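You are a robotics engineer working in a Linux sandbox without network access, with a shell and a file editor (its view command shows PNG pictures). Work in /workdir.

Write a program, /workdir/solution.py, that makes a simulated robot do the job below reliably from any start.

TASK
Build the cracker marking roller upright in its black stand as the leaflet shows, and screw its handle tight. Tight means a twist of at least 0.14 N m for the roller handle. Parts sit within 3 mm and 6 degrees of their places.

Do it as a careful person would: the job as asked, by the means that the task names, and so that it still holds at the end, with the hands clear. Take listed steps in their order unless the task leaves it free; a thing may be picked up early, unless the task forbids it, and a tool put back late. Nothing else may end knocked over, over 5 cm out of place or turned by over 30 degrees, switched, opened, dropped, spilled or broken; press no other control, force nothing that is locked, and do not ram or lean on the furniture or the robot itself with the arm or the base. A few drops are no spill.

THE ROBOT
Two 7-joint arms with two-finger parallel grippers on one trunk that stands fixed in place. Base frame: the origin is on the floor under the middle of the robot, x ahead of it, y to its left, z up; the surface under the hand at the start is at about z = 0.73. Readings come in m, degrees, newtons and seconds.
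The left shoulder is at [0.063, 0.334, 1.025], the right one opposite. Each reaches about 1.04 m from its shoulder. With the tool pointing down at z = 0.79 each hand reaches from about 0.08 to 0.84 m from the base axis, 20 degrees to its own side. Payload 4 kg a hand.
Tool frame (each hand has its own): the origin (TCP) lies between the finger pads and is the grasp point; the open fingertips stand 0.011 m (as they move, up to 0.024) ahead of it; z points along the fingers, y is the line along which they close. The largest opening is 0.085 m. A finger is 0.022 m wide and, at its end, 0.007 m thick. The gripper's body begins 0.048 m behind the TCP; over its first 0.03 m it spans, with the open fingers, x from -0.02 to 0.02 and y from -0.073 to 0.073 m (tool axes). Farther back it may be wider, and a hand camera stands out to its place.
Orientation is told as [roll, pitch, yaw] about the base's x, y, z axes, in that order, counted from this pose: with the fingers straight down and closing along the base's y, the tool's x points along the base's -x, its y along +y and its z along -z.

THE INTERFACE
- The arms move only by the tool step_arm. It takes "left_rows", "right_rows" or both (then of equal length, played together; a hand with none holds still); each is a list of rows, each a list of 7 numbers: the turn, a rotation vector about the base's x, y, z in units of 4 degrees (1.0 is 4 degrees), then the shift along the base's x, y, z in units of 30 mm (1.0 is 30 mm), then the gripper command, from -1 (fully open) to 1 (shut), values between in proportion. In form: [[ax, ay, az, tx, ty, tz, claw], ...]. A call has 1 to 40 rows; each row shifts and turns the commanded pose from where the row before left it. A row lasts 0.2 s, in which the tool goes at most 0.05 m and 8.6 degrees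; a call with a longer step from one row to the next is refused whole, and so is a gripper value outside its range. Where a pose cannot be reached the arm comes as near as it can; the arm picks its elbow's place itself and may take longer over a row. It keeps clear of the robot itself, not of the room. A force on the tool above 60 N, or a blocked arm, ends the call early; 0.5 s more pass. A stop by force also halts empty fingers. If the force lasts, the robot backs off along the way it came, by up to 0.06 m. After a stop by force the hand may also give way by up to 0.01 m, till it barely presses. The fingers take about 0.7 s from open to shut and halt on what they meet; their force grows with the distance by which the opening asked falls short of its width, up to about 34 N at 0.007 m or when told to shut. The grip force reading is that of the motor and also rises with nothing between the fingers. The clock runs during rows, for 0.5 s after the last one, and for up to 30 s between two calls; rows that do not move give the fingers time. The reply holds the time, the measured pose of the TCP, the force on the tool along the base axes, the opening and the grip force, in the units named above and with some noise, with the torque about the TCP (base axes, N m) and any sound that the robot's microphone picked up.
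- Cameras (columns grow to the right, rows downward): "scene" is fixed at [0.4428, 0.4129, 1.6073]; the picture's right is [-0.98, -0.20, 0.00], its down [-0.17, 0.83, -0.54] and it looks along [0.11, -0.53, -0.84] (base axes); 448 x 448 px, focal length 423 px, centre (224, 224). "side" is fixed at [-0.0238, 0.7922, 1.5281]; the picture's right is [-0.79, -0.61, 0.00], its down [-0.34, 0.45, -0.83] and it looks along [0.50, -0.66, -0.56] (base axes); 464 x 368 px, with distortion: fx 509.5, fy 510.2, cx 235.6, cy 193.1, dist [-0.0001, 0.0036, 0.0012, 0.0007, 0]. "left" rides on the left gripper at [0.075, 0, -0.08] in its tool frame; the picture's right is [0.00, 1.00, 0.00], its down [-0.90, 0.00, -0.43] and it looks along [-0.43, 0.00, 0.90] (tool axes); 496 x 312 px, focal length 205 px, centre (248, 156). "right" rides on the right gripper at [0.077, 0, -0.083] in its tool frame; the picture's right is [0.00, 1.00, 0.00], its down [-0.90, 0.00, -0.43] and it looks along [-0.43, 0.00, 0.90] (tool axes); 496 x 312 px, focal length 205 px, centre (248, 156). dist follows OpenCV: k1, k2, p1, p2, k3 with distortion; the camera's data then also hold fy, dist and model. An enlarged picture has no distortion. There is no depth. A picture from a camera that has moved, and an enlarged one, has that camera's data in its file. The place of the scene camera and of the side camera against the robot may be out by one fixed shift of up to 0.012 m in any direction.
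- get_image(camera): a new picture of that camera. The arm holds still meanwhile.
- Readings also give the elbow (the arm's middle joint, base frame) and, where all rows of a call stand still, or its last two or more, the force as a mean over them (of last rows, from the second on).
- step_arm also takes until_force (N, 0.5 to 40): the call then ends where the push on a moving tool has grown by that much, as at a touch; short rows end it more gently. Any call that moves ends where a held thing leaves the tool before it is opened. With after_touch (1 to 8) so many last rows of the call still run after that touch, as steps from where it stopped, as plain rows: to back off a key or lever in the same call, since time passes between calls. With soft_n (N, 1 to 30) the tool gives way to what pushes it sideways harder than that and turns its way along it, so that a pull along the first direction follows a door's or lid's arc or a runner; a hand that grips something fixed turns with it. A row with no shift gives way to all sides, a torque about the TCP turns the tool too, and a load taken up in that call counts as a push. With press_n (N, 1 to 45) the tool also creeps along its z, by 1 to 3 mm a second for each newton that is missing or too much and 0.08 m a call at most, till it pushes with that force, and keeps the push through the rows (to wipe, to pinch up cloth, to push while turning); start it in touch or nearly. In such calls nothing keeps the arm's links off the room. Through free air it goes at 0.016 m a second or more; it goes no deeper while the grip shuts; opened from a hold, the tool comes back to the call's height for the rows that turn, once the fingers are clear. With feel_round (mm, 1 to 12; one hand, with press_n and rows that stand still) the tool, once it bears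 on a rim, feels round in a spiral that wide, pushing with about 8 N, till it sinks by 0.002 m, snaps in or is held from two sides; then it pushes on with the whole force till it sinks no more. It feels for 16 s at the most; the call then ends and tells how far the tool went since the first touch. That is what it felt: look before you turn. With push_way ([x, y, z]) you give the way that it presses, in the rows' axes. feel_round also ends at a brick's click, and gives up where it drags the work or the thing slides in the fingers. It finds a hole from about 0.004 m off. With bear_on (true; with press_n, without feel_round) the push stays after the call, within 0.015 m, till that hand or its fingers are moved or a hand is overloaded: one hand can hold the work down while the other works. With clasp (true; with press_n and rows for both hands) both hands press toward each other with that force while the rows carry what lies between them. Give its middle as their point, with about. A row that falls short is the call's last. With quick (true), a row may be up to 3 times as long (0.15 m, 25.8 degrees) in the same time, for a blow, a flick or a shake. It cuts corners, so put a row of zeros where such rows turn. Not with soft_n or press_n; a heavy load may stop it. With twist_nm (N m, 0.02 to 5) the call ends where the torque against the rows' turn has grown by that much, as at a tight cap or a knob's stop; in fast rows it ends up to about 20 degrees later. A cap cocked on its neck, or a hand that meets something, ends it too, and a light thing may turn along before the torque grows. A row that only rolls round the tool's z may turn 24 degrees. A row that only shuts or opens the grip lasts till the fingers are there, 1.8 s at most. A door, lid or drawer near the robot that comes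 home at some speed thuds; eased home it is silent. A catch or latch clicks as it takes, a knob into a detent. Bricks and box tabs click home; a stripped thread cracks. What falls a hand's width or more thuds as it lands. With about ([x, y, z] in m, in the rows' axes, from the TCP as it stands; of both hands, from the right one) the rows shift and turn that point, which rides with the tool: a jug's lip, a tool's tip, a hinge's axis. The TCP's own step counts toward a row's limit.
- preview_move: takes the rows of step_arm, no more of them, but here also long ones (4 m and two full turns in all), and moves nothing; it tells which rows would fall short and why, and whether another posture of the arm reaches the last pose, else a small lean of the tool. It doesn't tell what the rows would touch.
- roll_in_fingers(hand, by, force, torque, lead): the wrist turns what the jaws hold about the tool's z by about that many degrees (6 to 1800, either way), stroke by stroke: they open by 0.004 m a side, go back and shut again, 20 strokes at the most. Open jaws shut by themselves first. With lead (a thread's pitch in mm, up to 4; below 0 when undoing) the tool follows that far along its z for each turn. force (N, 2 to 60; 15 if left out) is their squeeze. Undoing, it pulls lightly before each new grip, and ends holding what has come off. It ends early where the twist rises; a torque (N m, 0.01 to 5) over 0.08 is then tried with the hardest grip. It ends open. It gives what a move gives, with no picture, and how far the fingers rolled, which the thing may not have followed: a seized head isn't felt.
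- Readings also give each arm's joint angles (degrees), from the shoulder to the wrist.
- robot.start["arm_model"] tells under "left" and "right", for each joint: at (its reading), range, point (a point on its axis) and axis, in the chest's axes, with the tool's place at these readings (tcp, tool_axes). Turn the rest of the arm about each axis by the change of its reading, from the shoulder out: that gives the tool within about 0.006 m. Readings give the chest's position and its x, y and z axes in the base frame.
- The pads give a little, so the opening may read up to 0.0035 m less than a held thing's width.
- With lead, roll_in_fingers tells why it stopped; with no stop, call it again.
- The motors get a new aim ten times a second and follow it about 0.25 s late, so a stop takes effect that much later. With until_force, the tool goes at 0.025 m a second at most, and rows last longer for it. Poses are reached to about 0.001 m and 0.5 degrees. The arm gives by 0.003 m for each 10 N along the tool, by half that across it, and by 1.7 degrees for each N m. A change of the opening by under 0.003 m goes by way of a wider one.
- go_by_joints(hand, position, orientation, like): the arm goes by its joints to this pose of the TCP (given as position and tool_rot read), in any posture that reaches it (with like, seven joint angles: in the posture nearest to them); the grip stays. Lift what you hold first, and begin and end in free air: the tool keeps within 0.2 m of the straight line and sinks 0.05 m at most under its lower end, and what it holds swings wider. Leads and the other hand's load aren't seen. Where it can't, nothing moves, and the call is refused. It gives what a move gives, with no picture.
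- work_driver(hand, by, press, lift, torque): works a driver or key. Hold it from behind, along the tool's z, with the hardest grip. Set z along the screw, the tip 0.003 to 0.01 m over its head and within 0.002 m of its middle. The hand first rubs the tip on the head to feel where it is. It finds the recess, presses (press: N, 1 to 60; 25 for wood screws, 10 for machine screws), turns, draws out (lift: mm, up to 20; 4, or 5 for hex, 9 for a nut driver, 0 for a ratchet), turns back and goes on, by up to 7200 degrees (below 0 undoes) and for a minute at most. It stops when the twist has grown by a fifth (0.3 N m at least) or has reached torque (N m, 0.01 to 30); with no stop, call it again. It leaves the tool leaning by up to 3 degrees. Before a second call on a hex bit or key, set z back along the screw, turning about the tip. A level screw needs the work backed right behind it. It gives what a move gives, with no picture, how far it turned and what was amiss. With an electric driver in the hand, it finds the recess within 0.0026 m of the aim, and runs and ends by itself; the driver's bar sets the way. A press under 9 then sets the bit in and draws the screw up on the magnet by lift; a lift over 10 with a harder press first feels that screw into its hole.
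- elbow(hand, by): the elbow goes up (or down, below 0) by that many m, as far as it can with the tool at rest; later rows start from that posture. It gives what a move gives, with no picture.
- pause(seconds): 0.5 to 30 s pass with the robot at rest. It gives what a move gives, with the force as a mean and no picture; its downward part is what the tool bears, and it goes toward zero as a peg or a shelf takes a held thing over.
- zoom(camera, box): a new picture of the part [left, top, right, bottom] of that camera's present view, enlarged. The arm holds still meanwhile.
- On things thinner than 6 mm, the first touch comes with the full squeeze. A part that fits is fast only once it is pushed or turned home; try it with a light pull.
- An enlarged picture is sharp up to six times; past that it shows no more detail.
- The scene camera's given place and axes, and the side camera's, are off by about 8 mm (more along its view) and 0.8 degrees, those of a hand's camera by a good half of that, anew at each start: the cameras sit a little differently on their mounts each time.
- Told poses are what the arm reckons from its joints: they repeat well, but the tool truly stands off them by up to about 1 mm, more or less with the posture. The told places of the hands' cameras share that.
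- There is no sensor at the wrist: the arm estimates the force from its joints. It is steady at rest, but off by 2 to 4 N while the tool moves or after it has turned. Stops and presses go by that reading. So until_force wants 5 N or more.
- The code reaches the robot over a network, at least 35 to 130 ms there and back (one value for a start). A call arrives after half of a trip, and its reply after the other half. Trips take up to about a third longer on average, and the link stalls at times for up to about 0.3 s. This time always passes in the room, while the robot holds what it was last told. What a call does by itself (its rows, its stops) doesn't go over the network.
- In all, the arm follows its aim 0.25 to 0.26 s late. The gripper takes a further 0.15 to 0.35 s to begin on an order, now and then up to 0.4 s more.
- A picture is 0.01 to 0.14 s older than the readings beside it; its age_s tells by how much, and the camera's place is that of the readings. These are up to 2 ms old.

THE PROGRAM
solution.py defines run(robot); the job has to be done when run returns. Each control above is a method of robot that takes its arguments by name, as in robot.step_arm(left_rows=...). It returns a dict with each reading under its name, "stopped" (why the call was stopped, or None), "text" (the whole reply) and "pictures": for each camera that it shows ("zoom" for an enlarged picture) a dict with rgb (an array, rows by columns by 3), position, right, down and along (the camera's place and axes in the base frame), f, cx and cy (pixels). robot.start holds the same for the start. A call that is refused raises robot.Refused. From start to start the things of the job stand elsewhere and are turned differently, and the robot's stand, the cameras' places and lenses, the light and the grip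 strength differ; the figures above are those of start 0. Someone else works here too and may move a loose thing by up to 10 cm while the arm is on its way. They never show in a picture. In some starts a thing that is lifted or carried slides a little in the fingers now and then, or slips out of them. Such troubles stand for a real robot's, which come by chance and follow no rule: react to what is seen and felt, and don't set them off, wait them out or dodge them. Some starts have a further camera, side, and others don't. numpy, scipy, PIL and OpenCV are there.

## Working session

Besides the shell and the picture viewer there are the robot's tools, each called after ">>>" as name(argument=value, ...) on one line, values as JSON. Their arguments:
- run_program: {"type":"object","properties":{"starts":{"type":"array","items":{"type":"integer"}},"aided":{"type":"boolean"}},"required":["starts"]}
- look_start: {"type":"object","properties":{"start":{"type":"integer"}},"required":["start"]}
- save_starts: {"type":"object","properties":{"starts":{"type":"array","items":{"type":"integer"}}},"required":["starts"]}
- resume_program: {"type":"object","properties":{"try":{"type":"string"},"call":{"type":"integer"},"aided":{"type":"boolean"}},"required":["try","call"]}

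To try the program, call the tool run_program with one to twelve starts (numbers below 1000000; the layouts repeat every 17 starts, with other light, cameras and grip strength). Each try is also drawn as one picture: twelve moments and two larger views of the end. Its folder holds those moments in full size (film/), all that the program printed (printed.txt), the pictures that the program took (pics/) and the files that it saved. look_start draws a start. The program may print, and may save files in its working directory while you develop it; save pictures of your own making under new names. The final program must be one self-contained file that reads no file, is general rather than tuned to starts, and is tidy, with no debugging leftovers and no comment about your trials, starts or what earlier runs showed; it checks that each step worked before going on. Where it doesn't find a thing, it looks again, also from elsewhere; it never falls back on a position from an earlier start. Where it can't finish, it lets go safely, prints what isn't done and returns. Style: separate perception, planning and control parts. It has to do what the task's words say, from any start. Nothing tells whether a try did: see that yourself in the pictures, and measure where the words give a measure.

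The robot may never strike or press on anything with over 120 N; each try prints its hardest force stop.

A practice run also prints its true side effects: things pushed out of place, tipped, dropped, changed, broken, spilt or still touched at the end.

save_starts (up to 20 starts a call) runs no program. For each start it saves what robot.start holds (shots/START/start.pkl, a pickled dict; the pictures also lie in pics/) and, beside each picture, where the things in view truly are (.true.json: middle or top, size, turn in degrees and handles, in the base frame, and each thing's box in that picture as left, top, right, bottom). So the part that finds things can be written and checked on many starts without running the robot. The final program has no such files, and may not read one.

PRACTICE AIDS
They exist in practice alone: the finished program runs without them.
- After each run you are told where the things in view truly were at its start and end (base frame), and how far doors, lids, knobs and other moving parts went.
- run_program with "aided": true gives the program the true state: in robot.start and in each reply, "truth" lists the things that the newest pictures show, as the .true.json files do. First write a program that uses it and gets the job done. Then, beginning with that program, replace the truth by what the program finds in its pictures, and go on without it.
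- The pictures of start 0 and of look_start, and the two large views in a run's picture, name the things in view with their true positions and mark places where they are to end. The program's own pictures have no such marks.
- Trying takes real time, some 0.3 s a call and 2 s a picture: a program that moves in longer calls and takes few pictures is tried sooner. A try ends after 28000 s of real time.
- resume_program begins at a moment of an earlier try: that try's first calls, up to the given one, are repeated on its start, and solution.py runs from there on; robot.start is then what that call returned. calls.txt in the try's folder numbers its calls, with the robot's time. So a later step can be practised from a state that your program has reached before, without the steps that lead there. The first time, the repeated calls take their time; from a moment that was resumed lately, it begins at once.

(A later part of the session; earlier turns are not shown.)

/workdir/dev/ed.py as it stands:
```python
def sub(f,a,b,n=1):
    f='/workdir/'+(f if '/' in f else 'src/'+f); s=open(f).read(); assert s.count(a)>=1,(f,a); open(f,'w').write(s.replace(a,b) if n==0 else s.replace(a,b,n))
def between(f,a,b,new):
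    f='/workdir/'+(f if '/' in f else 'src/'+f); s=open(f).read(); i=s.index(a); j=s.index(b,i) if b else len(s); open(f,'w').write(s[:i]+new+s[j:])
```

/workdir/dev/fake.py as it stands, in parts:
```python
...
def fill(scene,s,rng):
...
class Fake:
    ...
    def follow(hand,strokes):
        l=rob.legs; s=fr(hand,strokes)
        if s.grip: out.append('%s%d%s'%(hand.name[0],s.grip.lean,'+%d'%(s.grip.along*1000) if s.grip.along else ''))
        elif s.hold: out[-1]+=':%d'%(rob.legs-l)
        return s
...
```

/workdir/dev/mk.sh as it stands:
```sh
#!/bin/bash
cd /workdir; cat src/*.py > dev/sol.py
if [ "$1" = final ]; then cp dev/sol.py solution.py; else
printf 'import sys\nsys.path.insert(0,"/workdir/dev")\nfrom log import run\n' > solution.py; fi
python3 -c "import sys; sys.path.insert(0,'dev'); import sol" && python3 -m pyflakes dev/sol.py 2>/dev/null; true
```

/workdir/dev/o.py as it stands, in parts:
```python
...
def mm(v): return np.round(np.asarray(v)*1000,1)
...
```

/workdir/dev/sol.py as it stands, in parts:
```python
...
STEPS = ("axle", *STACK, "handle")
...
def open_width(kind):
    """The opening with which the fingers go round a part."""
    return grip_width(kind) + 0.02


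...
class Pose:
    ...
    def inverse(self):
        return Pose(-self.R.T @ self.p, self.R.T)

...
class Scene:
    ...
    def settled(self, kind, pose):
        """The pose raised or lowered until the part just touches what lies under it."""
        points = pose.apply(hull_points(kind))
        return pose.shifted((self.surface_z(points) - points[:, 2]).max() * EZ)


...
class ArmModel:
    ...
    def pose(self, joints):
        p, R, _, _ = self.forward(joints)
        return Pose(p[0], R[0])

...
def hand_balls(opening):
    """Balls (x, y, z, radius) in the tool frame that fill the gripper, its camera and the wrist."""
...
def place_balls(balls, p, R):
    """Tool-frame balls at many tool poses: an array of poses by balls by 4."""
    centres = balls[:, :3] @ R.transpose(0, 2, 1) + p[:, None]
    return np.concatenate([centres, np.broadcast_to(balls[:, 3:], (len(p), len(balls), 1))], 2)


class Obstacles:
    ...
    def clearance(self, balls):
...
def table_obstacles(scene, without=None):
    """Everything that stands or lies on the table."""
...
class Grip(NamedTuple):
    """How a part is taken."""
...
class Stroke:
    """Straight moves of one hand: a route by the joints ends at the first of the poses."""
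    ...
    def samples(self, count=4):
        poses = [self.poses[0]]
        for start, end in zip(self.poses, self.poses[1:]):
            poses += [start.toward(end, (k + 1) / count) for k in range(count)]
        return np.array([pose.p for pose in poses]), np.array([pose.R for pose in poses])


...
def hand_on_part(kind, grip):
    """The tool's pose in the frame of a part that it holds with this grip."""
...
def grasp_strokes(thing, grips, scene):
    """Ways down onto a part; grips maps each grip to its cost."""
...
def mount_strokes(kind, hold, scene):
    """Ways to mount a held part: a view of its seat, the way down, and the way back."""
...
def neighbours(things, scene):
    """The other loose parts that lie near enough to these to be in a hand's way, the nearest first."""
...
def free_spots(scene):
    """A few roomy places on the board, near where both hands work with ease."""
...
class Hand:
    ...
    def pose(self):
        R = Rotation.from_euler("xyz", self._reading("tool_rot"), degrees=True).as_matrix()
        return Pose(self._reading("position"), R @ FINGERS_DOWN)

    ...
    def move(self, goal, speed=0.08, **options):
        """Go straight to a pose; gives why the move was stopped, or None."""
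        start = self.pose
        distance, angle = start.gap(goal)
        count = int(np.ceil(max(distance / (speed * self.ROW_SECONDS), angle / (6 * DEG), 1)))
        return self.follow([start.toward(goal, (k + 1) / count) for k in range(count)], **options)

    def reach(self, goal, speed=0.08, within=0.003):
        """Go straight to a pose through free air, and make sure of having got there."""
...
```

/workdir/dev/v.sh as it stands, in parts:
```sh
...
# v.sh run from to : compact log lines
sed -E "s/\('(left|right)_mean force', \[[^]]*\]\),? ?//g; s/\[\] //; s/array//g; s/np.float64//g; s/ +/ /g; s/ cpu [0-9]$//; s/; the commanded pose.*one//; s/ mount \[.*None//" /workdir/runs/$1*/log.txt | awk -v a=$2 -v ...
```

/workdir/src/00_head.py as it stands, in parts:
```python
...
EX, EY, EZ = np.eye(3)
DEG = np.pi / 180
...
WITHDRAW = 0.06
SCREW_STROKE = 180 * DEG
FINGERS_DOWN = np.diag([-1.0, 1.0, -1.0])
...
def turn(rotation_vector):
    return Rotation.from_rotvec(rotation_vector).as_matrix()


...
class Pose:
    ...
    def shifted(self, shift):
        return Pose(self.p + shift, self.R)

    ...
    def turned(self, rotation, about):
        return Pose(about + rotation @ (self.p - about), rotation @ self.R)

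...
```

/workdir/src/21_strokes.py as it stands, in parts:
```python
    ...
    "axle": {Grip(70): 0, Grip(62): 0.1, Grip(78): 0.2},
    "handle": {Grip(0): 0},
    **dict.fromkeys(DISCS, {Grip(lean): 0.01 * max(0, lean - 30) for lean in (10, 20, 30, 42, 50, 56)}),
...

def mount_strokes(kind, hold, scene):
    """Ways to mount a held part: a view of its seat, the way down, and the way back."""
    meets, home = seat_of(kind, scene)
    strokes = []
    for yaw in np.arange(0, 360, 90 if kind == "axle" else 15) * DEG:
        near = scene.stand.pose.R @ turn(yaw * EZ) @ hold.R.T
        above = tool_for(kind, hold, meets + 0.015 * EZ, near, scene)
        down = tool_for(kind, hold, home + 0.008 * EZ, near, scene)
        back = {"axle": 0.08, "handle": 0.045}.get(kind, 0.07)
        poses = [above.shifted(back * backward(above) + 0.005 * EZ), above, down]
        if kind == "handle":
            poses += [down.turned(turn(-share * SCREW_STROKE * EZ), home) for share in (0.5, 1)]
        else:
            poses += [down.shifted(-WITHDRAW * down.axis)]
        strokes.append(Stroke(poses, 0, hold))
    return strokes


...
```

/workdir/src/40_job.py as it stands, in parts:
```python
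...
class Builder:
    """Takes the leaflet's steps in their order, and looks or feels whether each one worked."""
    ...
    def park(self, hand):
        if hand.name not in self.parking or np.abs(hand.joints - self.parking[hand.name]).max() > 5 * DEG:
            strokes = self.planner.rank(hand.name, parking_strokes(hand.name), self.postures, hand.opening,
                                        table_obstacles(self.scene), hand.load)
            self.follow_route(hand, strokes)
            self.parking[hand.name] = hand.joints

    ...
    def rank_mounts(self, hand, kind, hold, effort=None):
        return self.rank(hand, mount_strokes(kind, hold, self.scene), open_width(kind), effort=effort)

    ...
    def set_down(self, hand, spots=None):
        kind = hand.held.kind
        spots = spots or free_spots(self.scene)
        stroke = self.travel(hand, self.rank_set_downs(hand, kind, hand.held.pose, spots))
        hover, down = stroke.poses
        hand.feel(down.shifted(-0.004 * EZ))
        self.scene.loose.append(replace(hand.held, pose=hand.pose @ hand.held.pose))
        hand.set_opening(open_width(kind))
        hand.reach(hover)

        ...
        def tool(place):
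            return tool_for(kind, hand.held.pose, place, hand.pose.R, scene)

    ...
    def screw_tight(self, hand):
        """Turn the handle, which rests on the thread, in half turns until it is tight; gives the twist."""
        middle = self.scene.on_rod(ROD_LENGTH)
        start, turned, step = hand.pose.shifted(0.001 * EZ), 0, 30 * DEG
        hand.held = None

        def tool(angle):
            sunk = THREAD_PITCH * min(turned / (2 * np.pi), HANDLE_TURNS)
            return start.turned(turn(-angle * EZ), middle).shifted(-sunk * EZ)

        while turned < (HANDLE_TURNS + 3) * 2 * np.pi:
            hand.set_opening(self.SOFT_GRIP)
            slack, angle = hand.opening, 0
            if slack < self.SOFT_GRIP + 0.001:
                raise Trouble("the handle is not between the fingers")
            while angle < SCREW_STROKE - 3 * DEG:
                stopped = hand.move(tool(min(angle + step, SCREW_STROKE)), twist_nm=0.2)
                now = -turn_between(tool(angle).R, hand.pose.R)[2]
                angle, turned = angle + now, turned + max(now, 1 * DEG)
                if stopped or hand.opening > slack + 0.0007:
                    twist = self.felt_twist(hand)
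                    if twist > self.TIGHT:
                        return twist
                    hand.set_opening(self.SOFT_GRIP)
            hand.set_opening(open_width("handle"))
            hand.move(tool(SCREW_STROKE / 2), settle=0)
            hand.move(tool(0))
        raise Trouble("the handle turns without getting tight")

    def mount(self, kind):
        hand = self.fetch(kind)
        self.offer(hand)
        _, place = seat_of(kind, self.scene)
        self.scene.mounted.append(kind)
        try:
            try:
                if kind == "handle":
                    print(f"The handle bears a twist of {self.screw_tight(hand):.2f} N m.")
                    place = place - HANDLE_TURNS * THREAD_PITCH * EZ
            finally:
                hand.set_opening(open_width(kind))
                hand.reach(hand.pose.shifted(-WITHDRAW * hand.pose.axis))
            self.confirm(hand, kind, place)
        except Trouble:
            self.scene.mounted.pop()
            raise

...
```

```bash
cd /workdir && python3 - <<'E'
exec(open('/workdir/dev/ed.py').read())
sub('40_job.py','replace(hand.held, pose=hand.pose @ hand.held.pose))','replace(hand.held, pose=self.scene.settled(kind, hand.pose @ hand.held.pose)))')
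E
dev/mk.sh; cat > /tmp/d1.py <<'E'
import sys; sys.path.insert(0,'/workdir/dev')
from fake import *
for n in range(17):
    b=Builder(Fake(n)); fill(b.scene,n,None); sc=b.scene; sc.mounted=list(STEPS[:-1]); sc.loose=[]
    for h in b.hands.values(): b.park(h)
    hold=hand_on_part('handle',Grip(0)).inverse(); o=[]
    for h in b.hands.values():
        S=mount_strokes('handle',hold,sc); arm=b.planner.arms[h.name]
        p,R=S[0].samples(); wr=np.linalg.norm(p-0.31*R[...,2]-arm.points[1],axis=-1)
        r=b.rank_mounts(h,'handle',hold,0)
        o.append((h.name[0],wr[-1].round(3),len(r),r and round(r[0].cost,1),r and np.degrees(r[0].joints).round().astype(int).tolist()))
    print(n,sc.stand.pose.p[:2],'b',sc.board.pose.p[:2],*o)
print(arm.points.round(3),arm.tool.p)
E
python3 /tmp/d1.py | sed 's/np.float64//g'
```

```text
0 [ 0.656 -0.075] b [ 0.58 -0.06] ('l', (0.776), 0, [], []) ('r', (0.713), 35, (0.6), [20, 49, 1, 35, -1, 96, 67])
1 [ 0.563 -0.112] b [ 0.48 -0.11] ('l', (0.73), 0, [], []) ('r', (0.618), 63, (0.0), [19, 33, 0, 65, 0, 82, 80])
2 [0.464 0.01 ] b [ 0.478 -0.059] ('l', (0.593), 61, (0.0), [43, 27, 0, 75, 0, 78, -72]) ('r', (0.602), 60, (0.0), [35, 29, 0, 72, 0, 79, 69])
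3 [ 0.687 -0.038] b [ 0.58 -0.06] ('l', (0.785), 0, [], []) ('r', (0.752), 0, [], [])
4 [ 0.548 -0.087] b [ 0.53 -0.11] ('l', (0.703), 40, (0.4), [44, 48, 1, 37, -1, 95, -70]) ('r', (0.617), 60, (0.0), [22, 32, 0, 66, 0, 81, 79])
5 [0.686 0.038] b [ 0.582 -0.048] ('l', (0.749), 0, [], []) ('r', (0.781), 0, [], [])
6 [ 0.47 -0.16] b [ 0.43 -0.16] ('l', (0.703), 39, (0.4), [54, 47, 1, 39, -1, 94, -68]) ('r', (0.53), 50, (0.0), [16, 19, 0, 87, 0, 74, 88])
7 [ 0.682 -0.301] b [ 0.571 -0.065] ('l', (0.933), 0, [], []) ('r', (0.684), 41, (0.1), [-1, 45, 1, 42, -1, 92, 80])
8 [ 0.693 -0.039] b [ 0.575 -0.105] ('l', (0.789), 0, [], []) ('r', (0.758), 0, [], [])
9 [ 0.508 -0.208] b [ 0.478 -0.175] ('l', (0.758), 0, [], []) ('r', (0.546), 54, (0.0), [9, 23, 0, 81, 0, 76, 98])
10 [ 0.474 -0.049] b [ 0.48 -0.06] ('l', (0.632), 60, (0.0), [47, 34, 0, 64, 0, 82, -70]) ('r', (0.577), 56, (0.0), [29, 28, 0, 74, 0, 79, 99])
11 [ 0.615 -0.072] b [ 0.48 -0.11] ('l', (0.746), 0, [], []) ('r', (0.675), 55, (0.0), [21, 42, 1, 48, 0, 90, 74])
12 [ 0.489 -0.095] b [ 0.48 -0.06] ('l', (0.67), 57, (0.0), [49, 42, 1, 48, 0, 90, -84]) ('r', (0.567), 54, (0.0), [23, 25, 0, 78, 0, 77, 87])
13 [ 0.546 -0.11 ] b [ 0.53 -0.16] ('l', (0.716), 28, (0.8), [45, 47, 1, 38, -1, 94, -43]) ('r', (0.606), 58, (0.0), [20, 29, 0, 71, 0, 79, 69])
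14 [ 0.513 -0.013] b [ 0.383 -0.115] ('l', (0.64), 62, (0.0), [41, 35, 0, 61, 0, 84, -73]) ('r', (0.628), 61, (0.0), [30, 33, 0, 65, 0, 82, 77])
15 [ 0.708 -0.034] b [ 0.58 -0.06] ('l', (0.8), 0, [], []) ('r', (0.772), 0, [], [])
16 [ 0.521 -0.102] b [ 0.43 -0.11] ('l', (0.695), 47, (0.2), [47, 45, 1, 43, -1, 92, -63]) ('r', (0.588), 58, (0.0), [21, 27, 0, 75, 0, 78, 71])
[[ 0.06  -0.33   0.896]
 [ 0.064 -0.334  1.025]
 [ 0.14  -0.279  1.213]
 [ 0.214 -0.215  1.399]
 [ 0.403 -0.303  1.391]
 [ 0.498 -0.351  1.388]
 [ 0.498 -0.351  1.221]] [ 0.4981 -0.351   1.0786]
```

```bash
cd /workdir && python3 - <<'E'
exec(open('/workdir/dev/ed.py').read())
sub('00_head.py','SCREW_STROKE = 180 * DEG','SCREW_STROKE = 90 * DEG')
sub('21_strokes.py','"handle": {Grip(0): 0},','"handle": {Grip(0): 0, Grip(15): 0.1, Grip(30): 0.3},')
between('21_strokes.py','        if kind == "handle":\n            poses += [down.turned','        strokes.append(Stroke(poses, 0, hold))','''        if kind == "handle":
            poses += [down.turned(turn(-share * SCREW_STROKE * EZ), home) for share in (0.5, 1)]
            poses += [withdrawn(poses[-1])]
        poses += [withdrawn(down)]
''')
sub('21_strokes.py','def mount_strokes(kind','''def withdrawn(pose):
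    return pose.shifted(-WITHDRAW * pose.axis)


def mount_strokes(kind''')
sub('40_job.py','hand.reach(hand.pose.shifted(-WITHDRAW * hand.pose.axis))','hand.move(withdrawn(hand.pose))')
sub('40_job.py','in half turns until','in quarter turns until')
sub('40_job.py','''            hand.move(tool(SCREW_STROKE / 2), settle=0)
            hand.move(tool(0))''','''            hand.follow([tool(back) for back in np.linspace(angle, 0, 16)[1:]])''')
E
dev/mk.sh; export OMP_NUM_THREADS=1 OPENBLAS_NUM_THREADS=1; (python3 dev/fake.py 0 0 1 2 3 4 5 6 7 8 > /tmp/f0.txt 2>&1 &  python3 dev/fake.py 0 9 10 11 12 13 14 15 16 > /tmp/f1.txt 2>&1; wait); cat /tmp/f0.txt /tmp/f1.txt | cut -c1-260
```

```text
0 0 11 OK r62:2 r56:1 r30:1 r30:2 r30:1 r30:1 r20:1 r10:2 r10:1 r10:1 r105:4(SET handle) r45:1(SET handle) r15:2 47s
1 0 11 OK l70:2 l56:1 l30:1 l42:1 l30:3 l42:1 l20:1 l42:2 r-40:3(SET short s) r10:1 r30:2 r15:2 47s
2 0 11 OK l70+60:2(SET axle) l70:4 l56:1 l30:1 l42:1 l42:1 l42:1 l42:2 l56:2 r-40:2(SET short s) r10:1 r10:2 r0:2 54s
3 0 11 OK r78:2 r56:1 r30:1 r42:1 r30:1 r42:1 r42:3 r20:1 r10:1 r20:1 r15:2 29s
4 0 11 OK l70:2 l56:1 l20:2 l30:1 l42:1 l42:1 l56:2 l60:3(SET marking) l10:1 r-40:3(SET short s) r10:1 r20:1 l15:1 53s
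5 0 11 OK r70:2 r56:2 r30:1 r42:1 r30:1 r30:1 r56:1 r20:2 r42:1 r20:1 r30:1 28s
6 0 11 OK l70:2 l56:1 l30:1 l30:1 l30:1 l30:1 l42:2 l20:1 l20:1 r-40:2(SET guide r) l10:1 r0:2 54s
7 0 11 FAIL l70:4 l56:1 l50:1 l42:1 l42:1 l42:1 l56:1 l42:1 l42:1 l42:1 l105:1(SET handle) l45:1(SET handle) l30:1(SET handle) l30:1(SET handle) l30:1(SET handle) l30:1(SET handle) !!With the handle: the handle could not be taken so that it can be mounted. l30
8 0 11 OK r70:3 r56:2 r30:1 r42:2 r30:1 r42:1 r30:1 r10:1 r42:1 r10:1 r30:2 27s
9 0 11 OK l70:3 l56:1 l30:1 l30:1 l30:2 l30:1 l20:1 l20:2 l30:1 r-20:3(SET guide r) r10:1 r0:1 35s
10 0 11 FAIL l-20:1(SET marking) !!With the axle: neither hand can grasp the axle. !!With the axle: neither hand can grasp the axle. 26s
11 0 11 OK l70:4 l56:1 l30:1 l30:1 l30:1 l30:1 l20:1 l42:3 r-40:2(SET short s) r10:1 l20:2 l15:2 45s
12 0 11 OK l70:2 l56:1 l30:2 l30:1 l30:1 l30:1 l20:1 l10:3 l30:1 l20:2 l15:3 34s
13 0 11 OK l70:2 l56:1 l30:1 l42:1 l30:1 l42:1 l50:1 l56:2 l42:2 l30:2 l15:2 29s
14 0 11 OK l70:4 l56:1 l30:2 l30:1 l30:1 l30:2 l50:1 l10:2 l10:1 l50 !!With the guide ring: there is no free way for the left arm.:3(SET guide r) l10:1 l30:1 46s
15 0 11 OK r70:2 r56:1 r30:1 r42:1 r30:1 r42:1 r20:2 r42:1 r10:1 r10:1 r30:1 30s
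16 0 11 OK l62:2 l56:1 l50:1 l42:1 l30:2 l42:1 l30:1 l50:2 l30:3 l30:2 r-30:3(SET handle) r0:2 48s
```

```bash
cd /workdir; cat > /tmp/d2.py <<'E'
import sys; sys.path.insert(0,'/workdir/dev')
from fake import *
b=Builder(Fake(10)); fill(b.scene,10,None); sc=b.scene
for h in b.hands.values(): b.park(h)
ax=[t for t in sc.loose if t.kind=='axle'][0]
print(ax.pose.p,sc.stand.pose.p,np.degrees(np.arctan2(*sc.stand.pose.R[1::-1,0])),[(t.kind,t.pose.p.round(3).tolist()) for t in neighbours([ax],sc)])
for s in grasp_strokes(ax,CARRY_GRIPS['axle'],sc):
    balls=place_balls(hand_balls(open_width('axle')),*s.samples())
    print(tuple(s.grip),s.poses[1].p.round(3),mm(table_obstacles(sc,ax).clearance(balls).min()),mm(table_obstacles(sc,ax).clearance(place_balls(hand_balls(0.02),*s.samples())).min()),end=' | ')
print()
b=Builder(Fake(7)); fill(b.scene,7,None); sc=b.scene; sc.mounted=list(STEPS[:-1]); sc.loose=[t for t in sc.loose if t.kind=='handle']
for h in b.hands.values(): b.park(h)
print(sc.loose[0].pose.p,sc.stand.pose.p,sc.leaflet.p,free_spots(sc))
for h in b.hands.values():
  for g in MOUNT_GRIPS['handle']:
    hold=hand_on_part('handle',g).inverse(); S=mount_strokes('handle',hold,sc)
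    print(h.name,g,len(b.rank_mounts(h,'handle',hold,0)),[int(1000*table_obstacles(sc).clearance(place_balls(hand_balls(0.044),*s.samples())).min()) for s in S][::2])
E
python3 /tmp/d2.py
```

```text
[0.38  0.    0.752] [ 0.474 -0.049  0.76 ] 83.0 [('marking wheel', [0.341, 0.099, 0.746])]
(90, 0) [ 0.38  -0.019  0.769] 2.5 6.6 | (90, 0.035) [ 0.38  -0.054  0.769] 0.3 4.8 | (90, 0.06) [ 0.38  -0.079  0.769] -1.6 4.0 | (90, 0.085) [ 0.38  -0.104  0.769] -1.9 4.1 | (70, 0) [ 0.38  -0.025  0.768] -0.5 3.4 | (70, 0.035) [ 0.38  -0.06   0.768] -2.6 1.7 | (70, 0.06) [ 0.38  -0.085  0.768] -3.4 1.1 | (70, 0.085) [ 0.38  -0.11   0.768] 0.4 9.5 | (110, 0) [ 0.38  -0.013  0.768] 1.9 5.6 | (110, 0.035) [ 0.38  -0.048  0.768] -1.0 3.1 | (110, 0.06) [ 0.38  -0.073  0.768] -2.5 1.9 | (110, 0.085) [ 0.38  -0.098  0.768] -3.3 1.2 | (-90, 0) [ 0.38  -0.019  0.769] 2.5 6.6 | (-90, 0.035) [ 0.38  -0.054  0.769] 0.3 4.8 | (-90, 0.06) [ 0.38  -0.079  0.769] -1.6 4.0 | (-90, 0.085) [ 0.38  -0.104  0.769] -1.9 4.1 | 
[0.764 0.097 0.742] [ 0.682 -0.301  0.76 ] [0.7927 0.0747 0.73  ] [array([ 0.491, -0.005,  0.747]), array([0.551, 0.035, 0.747]), array([ 0.551, -0.045,  0.747])]
left Grip(lean=0, along=0.0) 0 [38, 38, 38, 38, 38, 38, 38, 38, 38, 38, 38, 38]
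left Grip(lean=15, along=0.0) 0 [37, 37, 37, 37, 37, 37, 37, 37, 37, 37, 37, 37]
left Grip(lean=30, along=0.0) 0 [33, 33, 33, 33, 33, 33, 33, 33, 33, 33, 33, 33]
right Grip(lean=0, along=0.0) 64 [38, 38, 38, 38, 38, 38, 38, 38, 38, 38, 38, 38]
right Grip(lean=15, along=0.0) 22 [37, 37, 37, 37, 37, 37, 37, 37, 37, 37, 37, 37]
right Grip(lean=30, along=0.0) 7 [33, 33, 33, 33, 33, 33, 33, 33, 33, 33, 33, 33]
```

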